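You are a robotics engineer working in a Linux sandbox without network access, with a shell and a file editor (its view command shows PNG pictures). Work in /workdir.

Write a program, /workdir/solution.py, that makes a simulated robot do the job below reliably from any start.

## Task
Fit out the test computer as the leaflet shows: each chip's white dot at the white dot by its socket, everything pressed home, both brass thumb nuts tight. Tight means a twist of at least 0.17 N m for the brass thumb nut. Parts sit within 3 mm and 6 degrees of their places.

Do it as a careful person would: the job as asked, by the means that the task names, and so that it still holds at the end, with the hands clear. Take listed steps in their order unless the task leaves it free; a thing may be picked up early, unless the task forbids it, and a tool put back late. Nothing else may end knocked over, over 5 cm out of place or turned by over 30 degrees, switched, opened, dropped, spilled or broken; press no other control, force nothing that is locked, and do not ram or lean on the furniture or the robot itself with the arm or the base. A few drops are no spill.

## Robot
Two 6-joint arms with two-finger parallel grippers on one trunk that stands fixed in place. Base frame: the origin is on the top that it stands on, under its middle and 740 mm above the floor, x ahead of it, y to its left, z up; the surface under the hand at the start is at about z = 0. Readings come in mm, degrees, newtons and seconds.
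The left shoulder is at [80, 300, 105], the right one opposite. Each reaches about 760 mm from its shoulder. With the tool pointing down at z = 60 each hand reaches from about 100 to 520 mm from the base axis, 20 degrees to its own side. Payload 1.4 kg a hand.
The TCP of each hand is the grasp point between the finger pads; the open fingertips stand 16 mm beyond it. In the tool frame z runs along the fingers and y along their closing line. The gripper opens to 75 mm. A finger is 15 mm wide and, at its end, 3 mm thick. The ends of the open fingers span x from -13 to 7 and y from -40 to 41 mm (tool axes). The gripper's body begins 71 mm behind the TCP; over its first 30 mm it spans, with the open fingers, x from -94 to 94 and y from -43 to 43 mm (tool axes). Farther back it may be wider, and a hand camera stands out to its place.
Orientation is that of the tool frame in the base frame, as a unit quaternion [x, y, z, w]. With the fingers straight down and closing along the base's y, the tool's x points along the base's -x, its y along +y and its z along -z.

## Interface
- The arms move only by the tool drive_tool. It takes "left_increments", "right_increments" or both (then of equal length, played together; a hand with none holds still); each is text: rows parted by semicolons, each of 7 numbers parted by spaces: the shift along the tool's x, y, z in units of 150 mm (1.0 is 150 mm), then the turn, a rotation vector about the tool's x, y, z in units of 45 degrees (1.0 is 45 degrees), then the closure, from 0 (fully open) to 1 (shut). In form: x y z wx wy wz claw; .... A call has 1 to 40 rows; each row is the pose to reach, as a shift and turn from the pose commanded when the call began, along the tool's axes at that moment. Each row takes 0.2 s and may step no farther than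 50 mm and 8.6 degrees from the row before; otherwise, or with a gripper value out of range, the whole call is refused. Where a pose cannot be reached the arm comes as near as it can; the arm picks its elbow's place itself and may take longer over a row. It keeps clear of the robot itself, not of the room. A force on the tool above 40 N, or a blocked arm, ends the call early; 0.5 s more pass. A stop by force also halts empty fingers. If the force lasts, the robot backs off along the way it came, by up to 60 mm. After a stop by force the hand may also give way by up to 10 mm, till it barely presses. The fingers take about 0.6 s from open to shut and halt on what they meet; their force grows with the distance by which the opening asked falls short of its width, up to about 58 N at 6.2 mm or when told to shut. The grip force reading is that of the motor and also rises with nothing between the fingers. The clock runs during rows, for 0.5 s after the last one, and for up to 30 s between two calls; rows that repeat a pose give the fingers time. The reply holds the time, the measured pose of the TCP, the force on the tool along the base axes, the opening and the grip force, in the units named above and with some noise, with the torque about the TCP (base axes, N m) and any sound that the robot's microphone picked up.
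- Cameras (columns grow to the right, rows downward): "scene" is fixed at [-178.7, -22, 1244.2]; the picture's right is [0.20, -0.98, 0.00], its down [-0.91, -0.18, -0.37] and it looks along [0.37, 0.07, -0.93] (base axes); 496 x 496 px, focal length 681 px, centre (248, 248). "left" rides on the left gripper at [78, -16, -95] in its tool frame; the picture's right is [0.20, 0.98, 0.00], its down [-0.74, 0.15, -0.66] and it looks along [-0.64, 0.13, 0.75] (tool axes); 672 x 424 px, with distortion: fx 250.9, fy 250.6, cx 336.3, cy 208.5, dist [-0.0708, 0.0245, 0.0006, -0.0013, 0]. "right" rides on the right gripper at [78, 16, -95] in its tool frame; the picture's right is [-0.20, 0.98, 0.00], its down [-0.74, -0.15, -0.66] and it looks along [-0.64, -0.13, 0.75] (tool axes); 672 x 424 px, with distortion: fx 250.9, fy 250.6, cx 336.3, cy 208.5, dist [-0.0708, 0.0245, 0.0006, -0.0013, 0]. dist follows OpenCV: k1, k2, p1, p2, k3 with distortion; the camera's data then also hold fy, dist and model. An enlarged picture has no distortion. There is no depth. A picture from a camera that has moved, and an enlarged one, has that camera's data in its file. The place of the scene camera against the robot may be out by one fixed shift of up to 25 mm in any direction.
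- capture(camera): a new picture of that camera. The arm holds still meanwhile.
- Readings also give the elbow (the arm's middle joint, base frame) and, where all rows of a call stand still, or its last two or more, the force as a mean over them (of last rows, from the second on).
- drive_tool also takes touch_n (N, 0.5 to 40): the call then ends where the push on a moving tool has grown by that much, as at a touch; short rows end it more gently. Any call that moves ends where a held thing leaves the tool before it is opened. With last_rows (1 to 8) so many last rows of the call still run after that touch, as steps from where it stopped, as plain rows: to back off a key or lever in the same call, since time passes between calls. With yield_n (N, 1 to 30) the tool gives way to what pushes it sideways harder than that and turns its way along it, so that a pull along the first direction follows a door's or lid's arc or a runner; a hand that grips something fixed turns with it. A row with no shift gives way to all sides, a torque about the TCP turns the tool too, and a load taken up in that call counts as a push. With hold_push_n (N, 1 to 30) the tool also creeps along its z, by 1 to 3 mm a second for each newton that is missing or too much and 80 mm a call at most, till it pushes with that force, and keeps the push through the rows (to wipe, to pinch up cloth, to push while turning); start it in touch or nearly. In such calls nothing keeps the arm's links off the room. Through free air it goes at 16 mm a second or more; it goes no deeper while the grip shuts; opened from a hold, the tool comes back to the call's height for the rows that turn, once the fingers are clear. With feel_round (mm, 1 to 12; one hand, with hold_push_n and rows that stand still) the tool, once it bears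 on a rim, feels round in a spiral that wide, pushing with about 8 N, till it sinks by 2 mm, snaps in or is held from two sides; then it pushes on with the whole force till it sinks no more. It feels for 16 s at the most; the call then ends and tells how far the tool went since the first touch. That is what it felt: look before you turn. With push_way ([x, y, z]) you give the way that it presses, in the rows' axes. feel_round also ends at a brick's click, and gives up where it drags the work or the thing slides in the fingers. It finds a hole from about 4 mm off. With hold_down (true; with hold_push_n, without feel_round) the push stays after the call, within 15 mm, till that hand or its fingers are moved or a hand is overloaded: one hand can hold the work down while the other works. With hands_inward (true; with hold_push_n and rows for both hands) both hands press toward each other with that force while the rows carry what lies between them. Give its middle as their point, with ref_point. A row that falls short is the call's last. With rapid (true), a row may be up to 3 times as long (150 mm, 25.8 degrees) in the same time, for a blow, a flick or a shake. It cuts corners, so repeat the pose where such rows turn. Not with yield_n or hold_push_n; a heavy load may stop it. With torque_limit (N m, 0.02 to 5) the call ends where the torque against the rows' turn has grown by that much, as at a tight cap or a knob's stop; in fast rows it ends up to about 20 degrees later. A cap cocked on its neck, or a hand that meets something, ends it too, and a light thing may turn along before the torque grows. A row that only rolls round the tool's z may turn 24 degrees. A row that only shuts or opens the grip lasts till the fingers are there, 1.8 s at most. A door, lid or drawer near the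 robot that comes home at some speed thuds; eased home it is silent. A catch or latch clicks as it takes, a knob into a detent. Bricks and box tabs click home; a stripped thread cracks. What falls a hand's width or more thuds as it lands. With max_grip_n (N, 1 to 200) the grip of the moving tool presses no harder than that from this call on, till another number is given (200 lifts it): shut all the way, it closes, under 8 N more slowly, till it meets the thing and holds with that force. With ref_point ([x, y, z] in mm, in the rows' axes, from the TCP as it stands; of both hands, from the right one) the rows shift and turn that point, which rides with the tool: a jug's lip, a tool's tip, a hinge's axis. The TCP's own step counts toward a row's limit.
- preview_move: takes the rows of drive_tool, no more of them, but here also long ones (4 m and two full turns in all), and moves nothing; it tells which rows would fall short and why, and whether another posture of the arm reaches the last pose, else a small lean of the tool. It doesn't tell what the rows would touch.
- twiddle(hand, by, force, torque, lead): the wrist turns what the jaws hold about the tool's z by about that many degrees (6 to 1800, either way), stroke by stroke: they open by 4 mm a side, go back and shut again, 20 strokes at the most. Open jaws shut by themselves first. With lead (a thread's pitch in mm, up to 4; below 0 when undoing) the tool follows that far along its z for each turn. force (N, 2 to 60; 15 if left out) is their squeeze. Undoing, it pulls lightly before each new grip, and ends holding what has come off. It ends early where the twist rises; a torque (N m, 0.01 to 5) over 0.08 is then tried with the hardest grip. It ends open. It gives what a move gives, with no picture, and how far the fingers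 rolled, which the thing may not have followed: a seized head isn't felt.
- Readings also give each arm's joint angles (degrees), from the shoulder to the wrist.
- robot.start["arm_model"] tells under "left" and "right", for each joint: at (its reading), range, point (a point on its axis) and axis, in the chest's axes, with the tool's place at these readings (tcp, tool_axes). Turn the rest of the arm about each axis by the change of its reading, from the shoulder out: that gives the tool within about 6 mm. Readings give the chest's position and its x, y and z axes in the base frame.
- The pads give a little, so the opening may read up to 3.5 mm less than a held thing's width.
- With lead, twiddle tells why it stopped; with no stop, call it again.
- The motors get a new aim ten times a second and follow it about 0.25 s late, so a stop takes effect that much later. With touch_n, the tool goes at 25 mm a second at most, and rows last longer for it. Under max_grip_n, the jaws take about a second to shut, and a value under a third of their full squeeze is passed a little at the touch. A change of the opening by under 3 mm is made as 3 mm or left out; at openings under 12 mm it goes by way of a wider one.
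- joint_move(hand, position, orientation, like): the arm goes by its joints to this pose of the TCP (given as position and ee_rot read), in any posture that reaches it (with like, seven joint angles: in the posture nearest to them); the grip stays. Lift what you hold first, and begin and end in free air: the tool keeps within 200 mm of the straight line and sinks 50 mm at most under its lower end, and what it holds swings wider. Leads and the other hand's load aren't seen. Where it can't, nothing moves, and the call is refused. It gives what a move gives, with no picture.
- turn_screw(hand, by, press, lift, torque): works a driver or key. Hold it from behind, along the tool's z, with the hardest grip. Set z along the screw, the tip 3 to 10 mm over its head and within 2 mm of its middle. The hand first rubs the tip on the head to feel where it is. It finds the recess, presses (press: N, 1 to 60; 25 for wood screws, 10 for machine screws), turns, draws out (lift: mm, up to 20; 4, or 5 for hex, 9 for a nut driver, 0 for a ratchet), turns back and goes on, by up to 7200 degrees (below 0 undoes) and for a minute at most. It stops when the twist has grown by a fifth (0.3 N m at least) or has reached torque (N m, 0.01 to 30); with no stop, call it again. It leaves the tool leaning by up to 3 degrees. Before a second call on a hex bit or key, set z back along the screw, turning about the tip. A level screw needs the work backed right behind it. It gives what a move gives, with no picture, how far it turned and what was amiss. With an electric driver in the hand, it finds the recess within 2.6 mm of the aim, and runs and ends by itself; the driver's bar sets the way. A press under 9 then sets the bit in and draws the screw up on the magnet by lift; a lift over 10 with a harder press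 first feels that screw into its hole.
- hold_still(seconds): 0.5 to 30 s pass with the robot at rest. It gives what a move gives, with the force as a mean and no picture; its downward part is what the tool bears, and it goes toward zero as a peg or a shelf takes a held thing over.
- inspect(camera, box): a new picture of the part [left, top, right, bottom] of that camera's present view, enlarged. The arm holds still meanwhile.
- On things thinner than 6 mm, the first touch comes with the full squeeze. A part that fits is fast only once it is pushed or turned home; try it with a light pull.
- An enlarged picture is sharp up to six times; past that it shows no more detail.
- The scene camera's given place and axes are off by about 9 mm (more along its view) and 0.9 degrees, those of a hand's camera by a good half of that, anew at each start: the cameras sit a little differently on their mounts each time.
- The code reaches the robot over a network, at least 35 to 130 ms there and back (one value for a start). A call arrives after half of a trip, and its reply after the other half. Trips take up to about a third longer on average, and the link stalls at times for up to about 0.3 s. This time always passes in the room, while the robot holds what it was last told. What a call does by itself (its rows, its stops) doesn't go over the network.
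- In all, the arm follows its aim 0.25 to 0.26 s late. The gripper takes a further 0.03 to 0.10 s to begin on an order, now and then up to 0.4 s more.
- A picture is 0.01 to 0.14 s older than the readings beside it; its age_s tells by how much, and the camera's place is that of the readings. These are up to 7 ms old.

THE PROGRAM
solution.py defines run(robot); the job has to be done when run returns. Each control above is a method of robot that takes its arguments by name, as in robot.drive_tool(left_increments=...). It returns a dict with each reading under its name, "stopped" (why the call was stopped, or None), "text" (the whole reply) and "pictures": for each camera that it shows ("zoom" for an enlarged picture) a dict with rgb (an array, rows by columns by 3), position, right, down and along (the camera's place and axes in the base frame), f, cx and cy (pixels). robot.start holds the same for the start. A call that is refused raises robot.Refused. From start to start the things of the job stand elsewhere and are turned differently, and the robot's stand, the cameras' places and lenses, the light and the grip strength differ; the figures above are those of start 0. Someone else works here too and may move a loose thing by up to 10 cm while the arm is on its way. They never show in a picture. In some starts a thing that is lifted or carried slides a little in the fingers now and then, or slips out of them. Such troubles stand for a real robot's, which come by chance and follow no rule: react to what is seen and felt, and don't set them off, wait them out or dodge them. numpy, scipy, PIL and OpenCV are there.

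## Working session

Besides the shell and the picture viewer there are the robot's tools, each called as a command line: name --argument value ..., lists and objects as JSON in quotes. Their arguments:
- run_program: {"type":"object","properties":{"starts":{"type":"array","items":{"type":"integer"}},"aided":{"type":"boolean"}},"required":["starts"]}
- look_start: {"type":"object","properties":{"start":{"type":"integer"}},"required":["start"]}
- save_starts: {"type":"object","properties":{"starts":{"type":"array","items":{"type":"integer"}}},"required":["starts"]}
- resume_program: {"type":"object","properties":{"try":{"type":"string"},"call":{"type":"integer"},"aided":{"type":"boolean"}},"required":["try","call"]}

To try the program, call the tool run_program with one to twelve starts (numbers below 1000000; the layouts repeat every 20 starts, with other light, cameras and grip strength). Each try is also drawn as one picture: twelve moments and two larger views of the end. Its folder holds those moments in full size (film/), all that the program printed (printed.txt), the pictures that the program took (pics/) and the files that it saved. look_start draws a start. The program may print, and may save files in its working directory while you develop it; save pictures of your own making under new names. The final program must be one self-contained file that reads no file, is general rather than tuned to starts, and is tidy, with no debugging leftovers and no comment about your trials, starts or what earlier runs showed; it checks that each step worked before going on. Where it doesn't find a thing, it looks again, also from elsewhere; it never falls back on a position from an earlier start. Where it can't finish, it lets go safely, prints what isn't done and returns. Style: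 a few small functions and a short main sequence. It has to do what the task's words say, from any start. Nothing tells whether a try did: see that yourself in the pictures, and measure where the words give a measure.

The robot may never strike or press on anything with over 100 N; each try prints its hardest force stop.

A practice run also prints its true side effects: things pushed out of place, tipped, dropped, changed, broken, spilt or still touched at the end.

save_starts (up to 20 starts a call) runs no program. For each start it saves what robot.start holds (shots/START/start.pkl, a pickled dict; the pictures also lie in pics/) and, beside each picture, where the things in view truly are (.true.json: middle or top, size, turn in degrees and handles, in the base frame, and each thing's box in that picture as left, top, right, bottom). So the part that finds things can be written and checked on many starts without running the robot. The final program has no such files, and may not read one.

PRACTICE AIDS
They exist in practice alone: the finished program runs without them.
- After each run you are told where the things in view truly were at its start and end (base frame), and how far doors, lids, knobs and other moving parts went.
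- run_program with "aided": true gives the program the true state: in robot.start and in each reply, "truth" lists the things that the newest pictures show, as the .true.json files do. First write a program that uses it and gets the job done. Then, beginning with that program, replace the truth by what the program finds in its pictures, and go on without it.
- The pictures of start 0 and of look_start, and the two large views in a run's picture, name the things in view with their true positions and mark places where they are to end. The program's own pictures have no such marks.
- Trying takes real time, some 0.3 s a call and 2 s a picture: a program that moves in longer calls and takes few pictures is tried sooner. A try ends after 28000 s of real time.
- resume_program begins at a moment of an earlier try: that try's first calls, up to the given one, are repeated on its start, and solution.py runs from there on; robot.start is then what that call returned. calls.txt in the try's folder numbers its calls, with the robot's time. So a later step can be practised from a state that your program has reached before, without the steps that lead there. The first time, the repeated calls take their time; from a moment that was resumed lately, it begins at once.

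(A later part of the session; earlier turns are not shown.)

View /workdir/v/a.png

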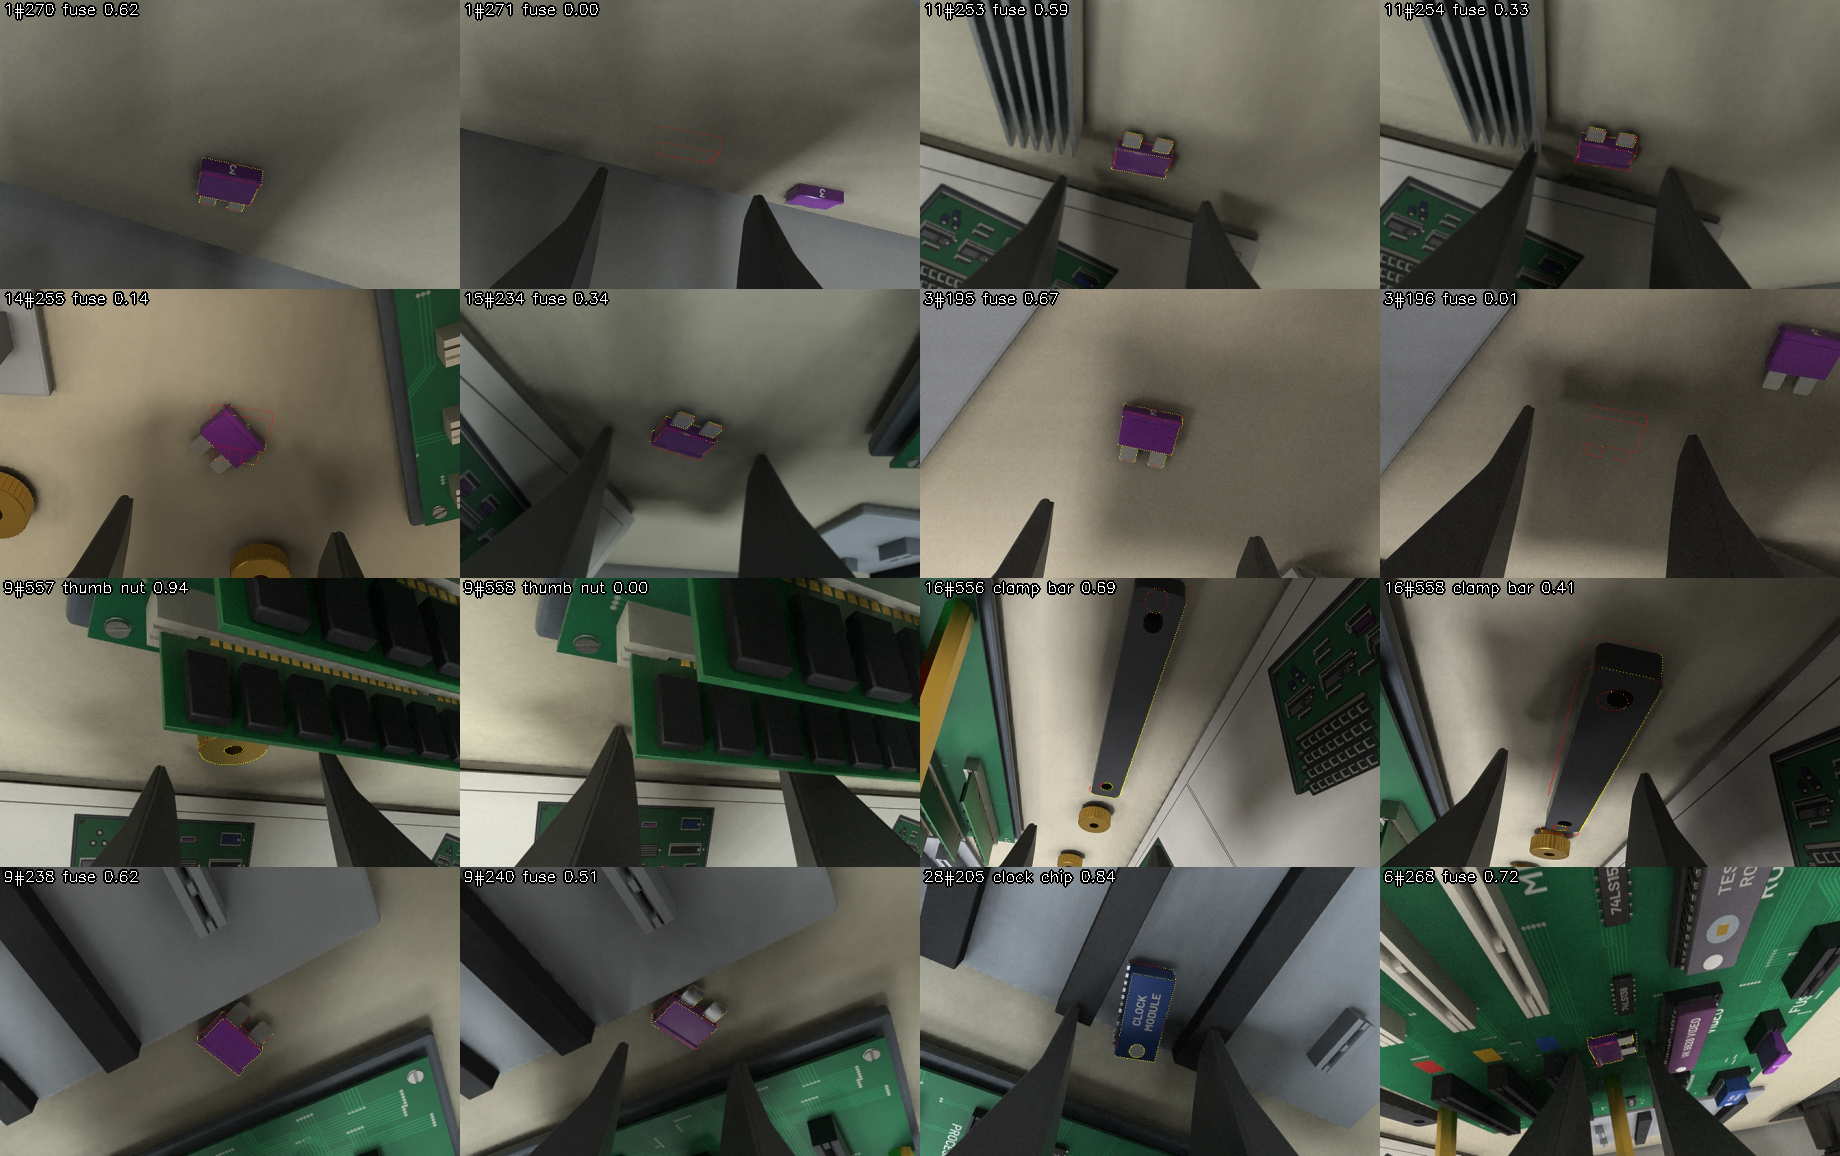

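```bash
cd /workdir; ls; wc -l src/*.py; cat src/a_geom.py src/d_arm.py
```

```text
BF.pkl
FY.pkl
__pycache__
ba.py
ba_board.py
ba_finger.py
boards.pkl
build.py
cal6.pkl
chk.py
core.py
cs.sh
dev.py
diag.py
e1.py
e2.py
e3.py
e4.py
e5.py
e6.py
e7.py
e8.py
e9.py
ed.py
f1.txt
f2.txt
feas.py
kin.py
lab.py
lg.py
mont.py
montage.py
o1.py
old
pics
res.sh
runs
s.sh
shots
solution.py
src
start0
summ.py
t1.py
t10.py
t11.py
t12.py
t13.py
t14.py
t15.py
t16.py
t17.py
t18.py
t19.py
t2.py
t20.py
t21.py
t22.py
t23.py
t24.py
t25.py
t26.py
t27.py
t28.py
t29.py
t3.py
t30.py
t31.py
t32.py
t33.py
t34.py
t35.py
t36.py
t37.py
t38.py
t39.py
t4.py
t40.py
t41.py
t42.py
t43.py
t44.py
t45.py
t46.py
t47.py
t48.py
t49.py
t5.py
t50.py
t51.py
t52.py
t53.py
t54.py
t55.py
t56.py
t57.py
t58.py
t59.py
t6.py
t60.py
t61.py
t62.py
t63.py
t64.py
t65.py
t66.py
t7.py
t70.py
t71.py
t72.py
t73.py
t74.py
t75.py
t76.py
t77.py
t8.py
t9.py
truths.py
v
x_views.py
   118 src/a_geom.py
   145 src/b_models.py
   256 src/c_vision.py
   203 src/d_arm.py
   135 src/e_plan.py
   171 src/f_cell.py
   233 src/g_survey.py
   373 src/h_handle.py
   248 src/i_seat.py
   156 src/j_main.py
  2038 total
"""Fits out the test computer: chips, fuses, heat sink, memory, cards, clamp bar and thumb nuts.

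Every thing is a small set of coloured convex solids. Poses are found by laying the edges of these
solids over a picture; the same fits calibrate the arms and steer each part into its seat.
Lengths are in mm; poses are 4 x 4 matrices in the base frame, with the table top at z = 0.
"""
import contextlib
import functools
import itertools
from collections import Counter
from dataclasses import dataclass

import cv2
import numpy as np
from numpy.linalg import inv, norm
from scipy.optimize import least_squares
from scipy.spatial import ConvexHull
from scipy.spatial.transform import Rotation


# ---------------------------------------------------------------- poses

def pose(at=(0, 0, 0), turn=(0, 0, 0)):
    """The pose with this origin, turned by this rotation vector (degrees)."""
    matrix = np.eye(4)
    matrix[:3, :3] = cv2.Rodrigues(np.radians(np.array(turn, float)))[0]
    matrix[:3, 3] = at
    return matrix


def flat(x, y, z=0.0, yaw=0.0):
    return pose((x, y, z), (0, 0, yaw))


def turn_of(matrix):
    return Rotation.from_matrix(matrix[:3, :3]).as_rotvec(degrees=True)


def heading(vector):
    return np.degrees(np.arctan2(vector[1], vector[0]))


def carry(matrix, points):
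    return np.asarray(points, float) @ matrix[:3, :3].T + matrix[:3, 3]


def between(a, b, share):
    step = inv(a) @ b
    return a @ pose(share * step[:3, 3], share * turn_of(step))


def raised(matrix, height):
    return flat(0, 0, height) @ matrix


def gap(a, b):
    """Shift and turn from pose a to pose b, along the base axes."""
    return np.r_[b[:3, 3] - a[:3, 3], turn_of(b @ inv(a))]


def nudged(matrix, step):
    """The pose shifted and turned about its own origin, along the base axes."""
    moved = pose(turn=step[3:]) @ matrix
    moved[:3, 3] = matrix[:3, 3] + step[:3]
    return moved


# ---------------------------------------------------------------- shapes

def box(x, y, low, high, length, width, paint):
    return np.array([(x + i * length / 2, y + j * width / 2, z)
                     for i in (-1, 1) for j in (-1, 1) for z in (low, high)]), paint


def drum(x, y, low, high, across, paint, sides=16):
    angles = np.arange(sides) * 2 * np.pi / sides
    return np.array([(x + across / 2 * np.cos(a), y + across / 2 * np.sin(a), z)
                     for a in angles for z in (low, high)]), paint


class Shape:
    """Convex solids, held as their planes and as points along their edges."""

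    def __init__(self, solids, spacing=1.0):
        self.corners = [corners for corners, _ in solids]
        self.paints = np.array([paint for _, paint in solids], float)
        self.bounds = np.array([(c.min(0), c.max(0)) for c in self.corners])
        self.planes, samples = [], []
        for index, corners in enumerate(self.corners):
            hull = ConvexHull(corners)
            self.planes.append(np.unique(hull.equations.round(5), axis=0))
            for facet, side in np.argwhere(hull.neighbors > np.arange(len(hull.neighbors))[:, None]):
                one, other = hull.equations[[facet, hull.neighbors[facet, side]]]
                if one[:3] @ other[:3] < 0.9999:
                    a, b = corners[np.delete(hull.simplices[facet], side)]
                    count = int(norm(b - a) / spacing + 0.6)
                    samples += [np.r_[a + (b - a) * (k + 0.5) / count, (b - a) / norm(b - a), one, other, index]
                                for k in range(count)]
        samples = np.random.default_rng(0).permutation(samples)
        self.points, self.tangents, self.faces = samples[:, :3], samples[:, 3:6], samples[:, 6:14].reshape(-1, 2, 4)
        self.owner = samples[:, 14].astype(int)


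def skin(solids, spacing):
    """Points all over these solids, about that far apart."""
    points = []
    for corners, _ in solids:
        for a, b, c in corners[ConvexHull(corners).simplices]:
            count = int(2 * max(norm(b - a), norm(c - a), norm(c - b)) / spacing) + 1
            points += [a + ((b - a) * i + (c - a) * j) / count for i in range(count + 1) for j in range(count + 1 - i)]
    points = np.array(points)
    return points[np.unique(np.rint(points / spacing), axis=0, return_index=True)[1]]


@dataclass(eq=False)
class Thing:
    shape: Shape
    pose: np.ndarray


# ---------------------------------------------------------------- the arms

class Trouble(Exception):
    """A step did not work."""


class Lost(Trouble):
    """A thing is not where it was thought to be."""

    def __init__(self, thing):
        super().__init__(f"the {thing.kind.name if isinstance(thing, Part) else 'board, tray or rack'} is not where it was")
        self.thing = thing


SHOULDER, UPPER_ARM, FOREARM, ELBOW_BEND, WRIST_DROP, HAND = (20, 105), 264.0, 252.3, 13.72, 73.9, (44.05, 0, 166.1)
JOINTS = [0, 1, 3, 4, 5, 6]
OPENING = 75.0
FRICTION = np.array([0.17, 0.33, 0.25, 0.25, 0.3, 0.2])
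STIFFNESS = np.array([85, 85, 85, 10, 10, 10]) * 1e3


def reachable(joints):
    if np.isnan(joints).any():
        raise Trouble("a place is out of reach")
    return joints


class Arm:
    """An arm with its hand camera. Poses that go in and out are true ones, as far as it is calibrated."""

    def __init__(self, robot, side):
        self.robot, self.side = robot, side
        model = robot.start["arm_model"][side]
        self.foot = complex(*model["point"][0][:2])
        self.limits = np.array(model["range"])[JOINTS]
        self.offsets, self.camera_error, self.calibrated = np.zeros(6), np.eye(4), False
        self.opening, self.held, self.held_width = OPENING, None, 0.0
        self.lag, self.tint, self.drift = np.zeros(6), 1.0, np.eye(4)
        self.read(robot.start)
        self.told = self.forward(self.joints)
        self.lens = Picture(robot.start["pictures"][side])
        self.nominal_mount = inv(self.told) @ self.lens.pose

    def links(self, joints):
        """Elbow, wrist, centre of the hand's joints and the motor beside it, for each set of joint angles."""
        swing, upper, fore, pitch = np.radians(np.moveaxis(joints, -1, 0)[:4])
        spans = [UPPER_ARM * np.exp(1j * upper), FOREARM * np.exp(1j * (upper + fore - np.radians(ELBOW_BEND))),
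                 WRIST_DROP * np.exp(1j * (upper + fore + pitch)), -65j * np.exp(1j * (upper + fore + pitch))]
        plane = SHOULDER[1] + 1j * SHOULDER[0] + np.cumsum(spans, 0)
        ground = self.foot + plane.imag * np.exp(-1j * swing)
        return np.stack([ground.real, ground.imag, plane.real], -1)

    def forward(self, joints):
        q = np.reshape(joints, (-1, 6))
        turn = (Rotation.from_euler("ZY", np.c_[-q[:, 0], q[:, 1:4].sum(1)], degrees=True)
                * Rotation.from_euler("XZ", np.c_[90 - q[:, 4], -q[:, 5]], degrees=True))
        tools = np.tile(np.eye(4), (len(q), 1, 1))
        tools[:, :3, :3], tools[:, :3, 3] = turn.as_matrix(), self.links(q)[2] + turn.apply(HAND)
        return tools.reshape(np.shape(joints)[:-1] + (4, 4))

    def inverse(self, tools):
        """Joint angles for each tool pose; NaN where it is too far away."""
        t = np.reshape(tools, (-1, 4, 4))
        centre = t[:, :3, 3] - t[:, :3, :3] @ HAND
        ground = centre[:, 0] + 1j * centre[:, 1] - self.foot
        turn = Rotation.from_rotvec(np.outer(-np.angle(ground), (0, 0, 1))) * Rotation.from_matrix(t[:, :3, :3])
        pitch, yaw, roll = turn.as_euler("YXZ").T
        pitch %= 2 * np.pi
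        span = centre[:, 2] - SHOULDER[1] + 1j * (abs(ground) - SHOULDER[0]) - WRIST_DROP * np.exp(1j * pitch)
        with np.errstate(invalid="ignore"):
            bend = np.arccos((abs(span) ** 2 - UPPER_ARM ** 2 - FOREARM ** 2) / (2 * UPPER_ARM * FOREARM))
            upper = np.angle(span / (UPPER_ARM + FOREARM * np.exp(1j * bend)))
        q = np.degrees([-np.angle(ground), upper, bend, pitch - upper - bend, -yaw, -roll]).T
        return (q + (0, 0, ELBOW_BEND, -ELBOW_BEND, 90, 0)).reshape(np.shape(tools)[:-2] + (6,))

    def slack(self, joints):
        """Degrees left to the nearest limit, for true joint angles."""
        read = joints - self.offsets
        left = np.minimum(read - self.limits[:, 0], self.limits[:, 1] - read).min(-1)
        return np.nan_to_num(np.minimum(left, joints[..., 2] - 2 * ELBOW_BEND), nan=-90)

    @property
    def tool(self):
        return self.drift @ self.forward(self.joints + self.offsets)

    def aim(self, tool):
        """What the motors read when the tool truly has this pose, near the present one."""
        return reachable(self.inverse(inv(self.drift) @ tool)) - self.offsets

    @property
    def mount(self):
        return self.nominal_mount @ self.camera_error

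    def read(self, reply):
        tool = pose(reply[f"{self.side}_position"], Rotation.from_quat(reply[f"{self.side}_ee_rot"]).as_rotvec(degrees=True))
        self.joints, self.width = self.inverse(tool), reply[f"{self.side}_grip_width"]
        self.force, self.reply = np.array(reply[f"{self.side}_force"]), reply
        self.twist = reply[f"{self.side}_wrist_torque"][2]

    def drive(self, path, **options):
        """Plays a path of joint angles, as the motors read them. Tells whether it ran to its end."""
        tools = self.forward(np.array(path))
        for first in range(0, len(tools), 40):
            steps = inv(self.told) @ tools[first:first + 40]
            rows = [np.r_[step[:3, 3] / 150, turn_of(step) / 45, 1 - self.opening / OPENING] for step in steps]
            text = ";".join(" ".join(f"{value:.5f}" for value in row) for row in rows)
            self.read(self.robot.drive_tool(**{f"{self.side}_increments": text}, **options))
            stopped = self.reply["stopped"] or "out of reach" in self.reply["text"]
            self.told = self.forward(self.joints) if stopped else self.told @ steps[-1]
            if self.held and self.width < 0.7 * self.held_width - 0.35:
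                part, self.held = self.held, None
                part.pose = self.tool @ part.in_hand
                raise Lost(part)
            if stopped:
                return False
        return True

    def sweep(self, stops, stride=35.0):
        """Rows that go by the joints from the present command through these stops, with a pause at each."""
        path = [self.inverse(self.told)]
        for stop in stops:
            for count in itertools.count(1):
                rows = np.linspace(path[-1], stop, count + 1)
                tools = self.forward(rows)
                turns = Rotation.from_matrix((inv(tools[:-1]) @ tools[1:])[:, :3, :3]).magnitude()
                if norm(np.diff(tools[:, :3, 3], axis=0), axis=1).max() < stride and np.degrees(turns.max()) < 7.5:
                    break
            path += [*rows[1:], stop]
        return path[1:]

    def slide(self, shift, stride=4.0):
        """Moves the command in a straight line by this shift."""
        count = int(norm(shift) / stride) + 1
        line = [pose(np.multiply(shift, k / count)) @ self.told for k in [*range(1, count + 1), count]]
        return self.drive(reachable(self.inverse(line)))

    def strain(self, joints, force, point):
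        """By how much each joint has to be told beyond its place to push down with this force at this point of the tool."""
        heights = (self.forward(joints + self.offsets + np.r_[np.zeros((1, 6)), 1e-3 * np.eye(6)]) @ np.r_[point, 1])[:, 2]
        return np.degrees(np.degrees((heights[0] - heights[1:]) / 1e-3) * force / STIFFNESS)

    def follow(self, tools, force=0):
        """Goes through these poses, which lie near the present one and near each other, bearing down with this force."""
        stops = [stop + self.lag + self.strain(stop, force, (0, 0, 10)) for stop in self.aim(np.array(tools))]
        return self.drive(self.sweep(stops[:1], 4) + [*stops[1:], stops[-1]])

    def press(self, force, point):
        """Pushes straight down at this point of the tool, and eases off again."""
        rest, strain = self.inverse(self.told), self.strain(self.joints, force - max(self.force[2] - 8, 0), point)
        beyond = norm(gap(self.told, self.forward(rest + strain))[:3])
        self.drive(self.sweep([rest + strain * 120 / max(beyond, 120)], 4))
        self.drive(self.sweep([rest], 10))

    def grip(self, opening, force=200):
        self.opening = float(np.clip(opening, 0, OPENING))
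        self.drive([self.inverse(self.told)] * 6, max_grip_n=force)

    def settle(self, tool, points=((0, 0, 16),), within=0.6, tries=5, rise=5):
        """Comes down onto a pose, again and again till these points of the tool are within so much of their places.

        Each joint always arrives from the same side, so that its friction can be made up for."""
        goal = self.aim(tool)
        lifted = self.aim(raised(tool, rise)) - goal
        side = np.where(lifted > (0.05, 0.2, 0.05, 0.05, 0.05, 0.05), 1, -1)
        run_up = side * np.maximum(abs(lifted), 2 * FRICTION + (0.2, 0.6, 0.4, 0.3, 0.2, 0.2))
        for attempt in range(tries):
            aim = goal + self.lag - side * FRICTION
            if not self.drive(self.sweep([aim + run_up]) + [aim + run_up * share for share in (0.6, 0.3, 0.1, 0, 0)]):
                raise Trouble("the hand met something")
            self.lag = np.clip(self.lag + 0.6 * (goal - self.joints), -1.5, 1.5)
            miss = carry(self.tool, points) - carry(tool, points)
            if norm(miss * (1, 1, 0.4), axis=1).max() < within * (1 + 0.1 * attempt):
                return

    def look(self, points):
        """An enlarged picture of these points."""
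        self.lens.pose = self.tool @ self.mount
        return self.true_view(self.robot.inspect(camera=self.side, box=self.lens.frame(points))["pictures"]["zoom"])

    def glance(self, joints, points):
        """An enlarged picture of these points from a posture nearby, to which the way is clear."""
        rest = self.inverse(self.told)
        self.drive(self.sweep([joints - self.offsets]))
        picture = self.look(points)
        self.drive(self.sweep([rest]))
        return picture

    def true_view(self, data):
        picture = Picture(data, self.tint)
        picture.pose = self.tool @ inv(self.forward(self.joints)) @ picture.given @ self.camera_error
        return picture

    def fingers(self, tool):
        return [Thing(FINGERS[side], tool @ flat(0, side * max(self.width, 0) / 2)) for side in (-1, 1)]

    def tip_height(self, tool):
        return carry(tool, list(itertools.product((7, -5), (-self.width / 2, self.width / 2), (16,))))[:, 2].min()

    def hand(self, picture):
        tool = picture.pose @ inv(self.mount)
        return self.fingers(tool) + [Thing(PALM_SHAPE, tool)]
```

```bash
cd /workdir; cat src/c_vision.py src/f_cell.py
```

```text
# ---------------------------------------------------------------- seeing

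DARK = 20.0


class Picture:
    """A picture without distortion, with the pose of its camera (x right, y down, z along the view)."""

    def __init__(self, data, tint=1.0):
        self.rgb, self.f = data["rgb"], data["f"]
        self.centre = np.array([data["cx"], data["cy"]]) - 0.5
        self.size = np.array(self.rgb.shape[1::-1])
        self.pose = pose(data["position"])
        self.pose[:3, :3] = Rotation.from_matrix(np.array([data["right"], data["down"], data["along"]]).T).as_matrix()
        self.given = self.pose
        self.log = np.log(cv2.GaussianBlur((self.rgb / tint).astype(np.float32), (0, 0), 0.8) + DARK)

    def pixels(self, points):
        local = carry(inv(self.pose), points)
        return self.f * local[..., :2] / np.maximum(local[..., 2:], 1) + self.centre

    def rays(self, pixels):
        return np.c_[(pixels - self.centre) / self.f, np.ones(len(pixels))] @ self.pose[:3, :3].T

    def holds(self, pixels, margin=3):
        return np.all((pixels > margin) & (pixels < self.size - margin), axis=-1)

    def sample(self, pixels):
        return cv2.remap(self.log, pixels.astype(np.float32), None, cv2.INTER_LINEAR, borderMode=cv2.BORDER_REPLICATE)

    def frame(self, points):
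        """A box of the picture's own proportions round these points, which shows up to 4.5 pixels a millimetre."""
        pixels = np.clip(self.pixels(points), 0, self.size)
        least = max(self.f / norm(np.mean(points, 0) - self.pose[:3, 3]) / 4.5, 1 / 6)
        span = self.size * min(max(*(np.ptp(pixels, axis=0) + 16) / self.size, least), 1)
        corner = np.clip((pixels.min(0) + pixels.max(0) - span) / 2, 0, self.size - span)
        return [int(value) for value in (*corner, *(corner + span))]


def cast(picture, pixels, things):
    """Depth, expected colour and shine, and number of the thing that shows at each pixel (-1 for the table)."""
    rays, eye = picture.rays(pixels), picture.pose[:3, 3]
    depth, paint, seen = np.full(len(rays), 1e4), np.tile(np.array(TABLE, float), (len(rays), 1)), np.full(len(rays), -1)
    for number, thing in enumerate(things):
        shape, local, origin = thing.shape, rays @ thing.pose[:3, :3], carry(inv(thing.pose), eye)
        middles, radii = shape.bounds.mean(1) - origin, norm(np.ptp(shape.bounds, axis=1), axis=1) / 2
        near = (middles @ local.T) ** 2 >= np.outer((middles ** 2).sum(1) - radii ** 2, (local ** 2).sum(1))
        for index in np.flatnonzero(near.any(1)):
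            rows, planes = np.flatnonzero(near[index]), shape.planes[index]
            slope = local[rows] @ planes[:, :3].T + 1e-12
            reach = -(planes[:, :3] @ origin + planes[:, 3]) / slope
            enter = np.where(slope < 0, reach, -np.inf)
            first, face = enter.max(1), enter.argmax(1)
            hit = (first > 0) & (first < np.where(slope > 0, reach, np.inf).min(1)) & (first < depth[rows])
            depth[rows[hit]], seen[rows[hit]], paint[rows[hit]] = first[hit], number, shape.paints[index]
            paint[rows[hit], :3] *= 0.55 + 0.45 * np.clip(planes[face[hit], :3] @ thing.pose[2, :3], 0, 1)[:, None]
    return depth, paint, seen


@dataclass
class Edges:
    """Edge points that ought to show: place, direction, the log colours on their two sides, whether they shine,
    and their worth, which is greater where few others run the same way."""
    points: np.ndarray
    tangents: np.ndarray
    before: np.ndarray
    after: np.ndarray
    shiny: np.ndarray
    source: np.ndarray
    worth: np.ndarray


def across(picture, points, tangents):
    pixels = picture.pixels(points)
    along = picture.pixels(points + 0.1 * tangents) - pixels
    return pixels, along[:, ::-1] * [1, -1] / (norm(along, axis=1, keepdims=True) + 1e-9)


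def visible_edges(picture, things, others, most=500):
    points, tangents, source = [], [], []
    for number, thing in enumerate(things):
        shape, eye = thing.shape, carry(inv(thing.pose), picture.pose[:3, 3])
        placed = carry(thing.pose, shape.points)
        rows = np.flatnonzero(((shape.faces @ np.r_[eye, 1]).max(1) > 0) & picture.holds(picture.pixels(placed), 6))
        points.append(placed[rows])
        tangents.append(shape.tangents[rows] @ thing.pose[:3, :3].T)
        source.append(np.c_[np.full(len(rows), number), rows])
    keep = slice(None, None, sum(map(len, points)) // (3 * most) + 1)
    points, tangents, source = (np.concatenate(part)[keep] for part in (points, tangents, source))
    pixels, normals = across(picture, points, tangents)
    depth, paint, _ = cast(picture, np.concatenate([pixels + k * normals for k in (-2.5, -0.3, 0.3, 2.5)]), things + others)
    depth, colour, shiny = depth.reshape(4, -1), np.log(paint[:, :3] + DARK).reshape(4, -1, 3), paint[:, 3].reshape(4, -1).any(0)
    own = carry(inv(picture.pose), points)[:, 2]
    clean = (norm(colour[0] - colour[1], axis=1) < 0.25) & (norm(colour[2] - colour[3], axis=1) < 0.25)
    stands_out = norm(colour[2] - colour[1], axis=1) > np.where(shiny, 0.1, 0.4)
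    shown = (depth[1:3].min(0) > own * (1 - 2 / picture.f) - 0.3) & clean & stands_out
    worth = ((normals[shown] @ normals[shown].T) ** 8).sum(1) ** -0.5
    return Edges(points[shown], tangents[shown], colour[1, shown], colour[2, shown], shiny[shown], source[shown],
                 worth * len(worth) / max(worth.sum(), 1e-9))


def hue(log_colour):
    return log_colour - log_colour.mean(-1, keepdims=True)


def edge_evidence(picture, edges, points, tangents, reach):
    """For each edge point: how well each step across it, out to reach pixels, looks like that edge."""
    pixels, normals = across(picture, points, tangents)
    strip = picture.sample(pixels[:, None] + normals[:, None] * np.arange(-reach - 3, reach + 4)[:, None])
    step = (edges.after - edges.before).astype(np.float32)
    step = hue(step) + (step - hue(step)) / (1 + (norm(hue(step), axis=1, keepdims=True) / 0.6) ** 4)
    size, plain, hues = norm(step, axis=1, keepdims=True), np.exp(strip), hue(strip)
    slope, jump = (np.where(edges.shiny[:, None], norm(change, axis=2), np.einsum("nsc,nc->ns", change, step / size))
                   for change in (plain[:, 3:-1] - plain[:, 1:-3], strip[:, 5:-1] - strip[:, 1:-5]))
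    wrong = (((hues[:, :-6] - hue(edges.before)[:, None]) ** 2).sum(2) + ((hues[:, 6:] - hue(edges.after)[:, None]) ** 2).sum(2))
    left, middle, right = slope[:, :-2], slope[:, 1:-1], slope[:, 2:]
    peak = (middle > left) & (middle >= right) & (middle > 0)
    offset = np.arange(-reach, reach + 1) + (left - right) / np.minimum(2 * (left - 2 * middle + right), -1e-6)
    strength = np.clip(jump / np.clip(0.5 * size, 0.25, 0.5), 0, 1) ** 2 * np.exp(-wrong / 0.3) * peak
    return pixels, normals, np.where(peak, offset, 0), strength


def best_shift(picture, edges, reach):
    """The shift in the picture, within reach pixels, at which the most edges are met."""
    _, normals, _, strength = edge_evidence(picture, edges, edges.points, edges.tangents, int(1.5 * reach) + 2)
    strength = cv2.dilate(strength.astype(np.float32), np.ones((1, 3 + 2 * (reach // 12)), np.uint8))
    steps = np.linspace(-reach, reach, min(2 * reach + 1, 25))
    shifts = np.array(list(itertools.product(steps, steps)))
    columns = np.rint(normals @ shifts.T).astype(int) + strength.shape[1] // 2
    votes = edges.worth @ np.take_along_axis(strength, columns, 1) * (1 - 0.1 * norm(shifts, axis=1) / reach)
    return shifts[votes.argmax()]


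@dataclass
class Fit:
    """A motion, the share of the edges that are then met, their number, and the motion's inverse covariance."""
    motion: np.ndarray
    score: float = 0.0
    count: int = 0
    weight: np.ndarray = None


def leverage(picture, points, tangents, frame, step):
    """How many pixels each edge point moves across its edge for each millimetre and degree of the step."""
    normals, local = across(picture, points, tangents)[1], carry(inv(picture.pose), points)
    pull = np.c_[normals, -(normals * local[:, :2]).sum(1) / local[:, 2]] * picture.f / local[:, 2:]
    pull = pull @ picture.pose[:3, :3].T @ frame[:3, :3]
    return np.c_[pull, np.radians(np.cross(carry(inv(frame), points) - step[:3], pull))]


def matches(picture, edges, points, tangents, span, together):
    """How far off each edge point finds its edge, all together or each by itself; how clearly; and how much that counts."""
    if together:
        offset, strength = across(picture, points, tangents)[1] @ best_shift(picture, edges, span), np.ones(len(points))
    else:
        _, _, offset, strength = edge_evidence(picture, edges, points, tangents, span)
        choice = (strength * np.exp(-0.5 * (offset / (0.7 * span)) ** 2)).argmax(1)[:, None]
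        offset, strength = (np.take_along_axis(a, choice, 1)[:, 0] for a in (offset, strength))
    return offset, strength, edges.worth * min(1, 60 / len(points))


def refine(views, things, doubt, frame, step):
    """One descent of a fit, from this step on."""
    prior, reach = np.diag(1 / doubt ** 2), 40
    for stage, span in enumerate((40, 12, 16, 10, 7, 5, 4, 3, 3, 2, 2)):
        if stage and span > reach:
            continue
        motion = frame @ pose(step[:3], step[3:]) @ inv(frame)
        if stage in (0, 1, 7):
            moved, base = [Thing(thing.shape, motion @ thing.pose) for thing in things], inv(motion)
            shown = [(picture, visible_edges(picture, moved, others)) for picture, others in views]
            shown = [(picture, edges) for picture, edges in shown if len(edges.points) >= 12]
            if not shown:
                return Fit(np.eye(4))
        lines = [(carry(motion @ base, edges.points), edges.tangents @ (motion @ base)[:3, :3].T) for _, edges in shown]
        slopes = np.concatenate([leverage(picture, *line, frame, step) for (picture, _), line in zip(shown, lines)])
        if stage == 0:
            reach = int(np.clip(2.5 * np.percentile(norm(slopes * doubt, axis=1), 80), 4, 40))
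        span, change = min(span, reach), np.zeros(6)
        offset, strength, worth = np.hstack([matches(*view, *line, span, stage < 2) for view, line in zip(shown, lines)])
        for _ in range(4):
            miss = offset - slopes @ change
            trust = worth * strength / (1 + (miss / (0.3 * span)) ** 2) ** (1 if span > 3 else 2) / (0.25 * span) ** 2
            weight = slopes.T @ (slopes * trust[:, None])
            change = np.linalg.solve(weight + prior, slopes.T @ (offset * trust) - prior @ step)
        step = step + change
    score = np.average((strength > 0.2) * (abs(miss) < 1.4), weights=worth) - 0.002 * step @ prior @ step
    return Fit(frame @ pose(step[:3], step[3:]) @ inv(frame), score, len(miss), weight)


def fit_views(views, things, doubt, frame=None, tries=1, enough=0.75):
    """The motion that lays things, as one body, over the pictures of all views. A view is a picture and the
    other things that may hide them or show behind them.

    doubt holds how far they may be off, in mm and degrees along the axes of frame (the first one's pose).
    """
    frame, doubt, best = things[0].pose if frame is None else frame, np.array(doubt, float), Fit(np.eye(4))
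    for kick in np.random.default_rng(0).normal(size=(tries, 6)) * (np.arange(tries) > 0)[:, None]:
        best = max(best, refine(views, things, doubt, frame, kick * doubt), key=lambda found: found.score)
        if best.score > enough:
            break
    return best


def fit(picture, things, others, doubt, frame=None, tries=1, enough=0.75):
    return fit_views([(picture, others)], things, doubt, frame, tries, enough)


def likeness(log_colours, paint, spread=0.25):
    """From 0 to 1: how well these colours can be that paint, in light or shade."""
    difference = log_colours - np.log(np.array(paint[:3], np.float32) + DARK)
    return np.exp(-0.5 * ((hue(difference) ** 2).sum(-1) / spread ** 2 + (difference.mean(-1) / (0.7 + paint[3])) ** 2))


def right_colour(picture, part, others):
    """Whether the top of a part's body shows, and looks more like its own paint than like that of a similar part."""
    low, high = part.shape.bounds[0]
    spots = low + (high - low) * np.random.default_rng(0).uniform((0.1, 0.1, 0.7), (0.9, 0.9, 1), (150, 3))
    pixels = picture.pixels(carry(part.pose, spots))
    shown = (cast(picture, pixels, [part] + others)[2] == 0) & picture.holds(pixels)
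    if shown.mean() < 0.6:
        return False
    similar = [part.kind] + [kind for family in (CHIPS, CARDS) if part.kind in family for kind in family]
    paints = np.log(np.array([kind.shape.paints[0, :3] for kind in similar]) + DARK)
    misses = norm(hue(np.median(picture.sample(pixels[None, shown])[0], axis=0) - paints), axis=1)
    return misses[0] < misses.min() + 0.04


def spot(picture, shape, around, span, step, turn=90):
    """Likely places of a shape, best first, within span and turn of a pose: where a patch of the size
    and colour of its first solid stands out from what lies on its four sides."""
    (low, high), grid = shape.bounds[0], np.arange(-span, span, step)
    size = np.rint((high - low)[:2] / step / 2).astype(int) * 2 + 1
    rim = max(size.min() // 8 * 2 + 1, 3)
    lattice = np.stack([*np.meshgrid(grid, grid), np.full((len(grid),) * 2, min(high[2] + 5, shape.bounds[..., 2].max()))], -1)
    pixels = picture.pixels(carry(around, lattice))
    colours = picture.sample(pixels)
    like = likeness(colours, shape.paints[0])
    like = np.where(picture.holds(pixels, 1), like / (like + 3 * likeness(colours, TABLE, 0.07) + 0.3), 0.3).astype(np.float32)
    yaws, scores = np.arange(-turn, turn, np.clip(240 / size.max(), 4, 20)), []
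    for yaw in yaws:
        swivel = cv2.getRotationMatrix2D((span / step,) * 2, yaw, 1)
        turned, sides = cv2.warpAffine(like, swivel, like.shape), []
        for axis, patch in ((1, (rim, size[1])), (0, (size[0], rim))):
            beside, reach = cv2.blur(turned, patch), (size[1 - axis] + rim) // 2 + 1
            sides += [np.roll(beside, k, axis) for k in (-reach, reach)]
        score = cv2.blur(turned, size) - 0.3 * np.max(sides, 0) - 0.7 * np.mean(sides, 0)
        scores.append(cv2.warpAffine(score, swivel, like.shape, flags=cv2.WARP_INVERSE_MAP | cv2.INTER_LINEAR))
    best = np.max(scores, 0)
    while best.max() > 0:
        peak = np.unravel_index(best.argmax(), best.shape)
        yaw = yaws[np.argmax([score[peak] for score in scores])]
        yield best[peak], around @ flat(*lattice[peak][:2], 0, yaw) @ flat(*-(low + high)[:2] / 2)
        best[norm(lattice - lattice[peak], axis=2) < 0.7 * step * np.sqrt(size.prod())] = 0


# ---------------------------------------------------------------- the cell

def corners_of(thing, margin=0.0):
    low, high = thing.shape.bounds[:, 0].min(0) - margin, thing.shape.bounds[:, 1].max(0) + margin
    return carry(thing.pose, list(itertools.product(*zip(low, high))))


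def within(part, thing, margin):
    """Which points of the part lie in the box round the thing, widened by this margin."""
    points, bounds = carry(inv(thing.pose) @ part.pose, part.kind.skin), thing.shape.bounds
    return np.all((points > bounds[:, 0].min(0) - margin) & (points < bounds[:, 1].max(0) + margin), axis=1)


def table_tint(picture, board):
    """The colour cast of a picture, from the table round the board."""
    around = [(u, v, 0) for u in range(-380, 381, 20) for v in range(-300, 191, 20) if abs(u) > 135 or abs(v) > 115]
    pixels = picture.pixels(carry(board, around))
    colours = picture.sample(pixels[None])[0][picture.holds(pixels)]
    like = likeness(colours, TABLE)
    tint = np.median(np.exp(colours[like >= np.median(like)]) - DARK, axis=0) / TABLE[:3]
    return tint / tint.mean()


def find_board(picture, others, middle, span, doubt):
    """The board's pose as this picture has it, and the score of that."""
    best = 0.0, None
    for _, place in itertools.islice(spot(picture, BOARD, flat(*middle, 0, -90), span, 4, 30), 3):
        found = fit(picture, [Thing(BOARD, place)], others, doubt, tries=10, enough=0.65)
        best = max(best, (found.score, found.motion @ place), key=lambda pair: pair[0])
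        if best[0] > 0.6:
            break
    return best


class Cell:
    """The two arms and all that is known of the things on the table."""

    def __init__(self, robot):
        self.robot, self.arms = robot, [Arm(robot, side) for side in ("left", "right")]
        self.board, self.holders, self.parts, self.sightings = Thing(BOARD, None), [], [], []
        self.searched, self.active, self.setbacks, self.chance = set(), self.arms[0], 0, np.random.default_rng(0)
        self.scene, self.misses, self.dropped = Picture(robot.start["pictures"]["scene"]), [], []

    def things(self, *without):
        return [thing for thing in [self.board, *self.holders, *self.parts] if thing.pose is not None and thing not in without]

    def relief(self, *without):
        """What the arms have to keep clear of, with room for tray and rack as long as they have not been found."""
        fixed = [Thing(ROOM, self.board.pose), Thing(STANDS, np.eye(4))] + [Thing(CLUTTER, self.board.pose)] * (len(self.holders) < 2)
        return Relief(self.things(self.active.held, *without) + fixed)

    def shift(self, thing, motion):
        """Moves a thing on the table, with the parts that are in it, by the level share of this motion."""
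        moved = motion @ thing.pose
        motion = flat(*moved[:2, 3], thing.pose[2, 3], heading(motion[:, 0])) @ pose(-thing.pose[:3, 3])
        for part in self.contents(thing):
            part.pose, part.seen_from = motion @ part.pose, None if part.seen_from is None else carry(motion, part.seen_from)
        thing.pose = motion @ thing.pose
        return motion

    def contents(self, thing):
        """The parts that stand in a thing, or lie on or against it."""
        return [part for part in self.parts if part.holder is thing or (
            part.holder is None and part not in (thing, self.active.held) and within(part, thing, 4).any())]

    def travel(self, arm, joints):
        load = None if arm.held is None else carry(arm.held.in_hand, arm.held.kind.skin)
        stops = route(arm, reachable(joints), self.relief(), load)
        arm.drift = np.eye(4)
        if not arm.drive(arm.sweep([stop - arm.offsets for stop in stops])) or norm(gap(arm.tool, arm.forward(joints))[:3]) > 25:
            raise Trouble("the arm was stopped on its way")

    def try_travel(self, arm, joints):
        with contextlib.suppress(Trouble):
            self.travel(arm, joints)
            return True
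        return False

    def look_elsewhere(self, arm, point, along, distances=(200, 260)):
        """Takes the camera to some other place nearby from which it sees this point, if it can along this line."""
        joints, sights = viewpoints(arm, point, distances, self.relief())
        away = norm(joints - arm.joints, axis=1)
        order = np.argsort(away / 100 + 3 * (away < 20) - 2 * abs(sights @ along) + self.chance.random(len(joints)) / 2)
        any(self.try_travel(arm, joints[k]) for k in order[:3])

    def other(self, arm):
        return self.arms[arm is self.arms[0]]

    def take_up(self, arm):
        """Gets the other arm out of this one's way."""
        self.park(self.other(arm))
        self.active = arm

    def park(self, arm):
        if abs(arm.joints + arm.offsets - PARKED).max() > 6:
            self.travel(arm, PARKED)

    def calibrate(self, arm):
        """Looks at the board and the fingers in many postures, and solves for joint offsets and camera mount."""
        self.take_up(arm)
        targets = carry(self.board.pose, [(u, v, PCB) for u, v in ((0, 0), (-60, -30), (60, -30), (40, 40))])
        relief = self.relief()
        views = [viewpoints(arm, target, (190, 250, 330), relief)[0] for target in targets]
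        choices, taken, seen = np.concatenate(views), [], 0
        cameras = arm.forward(choices) @ arm.mount
        merit = cameras[:, 2, 3] - 2 * norm(np.cross(cameras[:, :3, 3] - targets[0], cameras[:, :3, :3] @ (0, -0.3, 0.95)), axis=1)
        for _ in range(20):
            taken.append(choices[merit.argmax()])
            merit = norm((choices[:, None] - taken) * (1.5, 1, 1, 1, 1.5, 0.5), axis=2).min(1)
            if not self.try_travel(arm, taken[-1]):
                continue
            if seen < 4:
                arm.grip((OPENING, 45, 20, 60)[seen])
            if self.sight_board(arm, seen):
                seen += 1
                if seen <= 4:
                    self.sight_fingers(arm)
            if seen >= 9:
                arm.calibrated = True
                return
        raise Trouble(f"the {arm.side} camera does not find the board")

    def sight_board(self, arm, seen):
        picture = arm.look(corners_of(self.board, 10 if seen else 150))
        others = arm.hand(picture) + self.things(self.board)
        if seen:
            doubt = (8, 8, 8, 2, 2, 2) if seen < 4 else (3, 3, 3, 0.8, 0.8, 0.8)
            place = self.board.pose
        else:
            doubt, (_, place) = (3, 3, 3, 1, 1, 1), find_board(picture, others, self.board.pose[:2, 3], 220, (8, 8, 8, 2.5, 2.5, 4))
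            if place is None:
                return False
        found = fit(picture, [Thing(BOARD, place)], others, doubt, picture.pose, tries=12, enough=0.65)
        if found.score < 0.5 or found.count < 80:
            return False
        if not seen:
            arm.tint = table_tint(picture, found.motion @ place)
        self.add_sighting(arm, picture, found, place, (0.7, 0.7, 0.7, 0.2, 0.2, 0.2))
        return True

    def sight_fingers(self, arm):
        picture = arm.look(carry(arm.tool, list(itertools.product((7,), (-50, 50), (20, -35)))))
        *fingers, palm = arm.hand(picture)
        found = fit(picture, fingers, [palm] + self.things(), (4, 4, 4, 0.4, 0.4, 0.4), picture.pose, tries=10)
        if found.score > 0.55:
            self.add_sighting(arm, picture, found, palm.pose @ ROUNDING, (0.1, 0.1, 0.3, 0.02, 0.02, 0.1), False)

    def add_sighting(self, arm, picture, found, place, noise, of_board=True):
        spread = inv(found.weight + 1e-3 * np.eye(6)) + np.diag(np.square(noise))
        seen = inv(picture.pose) @ found.motion @ place
        self.sightings.append((arm, arm.joints, picture.given, inv(seen), np.linalg.cholesky(inv(spread)).T, of_board))
        self.solve()

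    def solve(self):
        """The joint offsets, camera mounts and board pose that suit all sightings best."""
        def misses(values):
            rows = [values[:24] / np.tile([2] * 6 + [4] * 3 + [0.5] * 3, 2)]
            for arm, own in zip(self.arms, values[:24].reshape(2, 12)):
                arm.offsets, arm.camera_error = own[:6], pose(own[6:9], own[9:])
            self.board.pose = flat(*values[24:26], 0, values[26])
            for arm, joints, given, seen, weight, of_board in self.sightings:
                read, true = arm.forward(np.array([joints, joints + arm.offsets]))
                expected = inv(true @ inv(read) @ given @ arm.camera_error) @ self.board.pose if of_board else inv(arm.mount)
                rows.append(weight @ gap(np.eye(4), expected @ seen))
            return np.concatenate(rows)

        now = [np.r_[arm.offsets, gap(np.eye(4), arm.camera_error)] for arm in self.arms]
        start = np.r_[now[0], now[1], self.board.pose[:2, 3], heading(self.board.pose[:, 0])]
        misses(least_squares(misses, start, loss="soft_l1", f_scale=2, ftol=1e-4, max_nfev=12).x)
```

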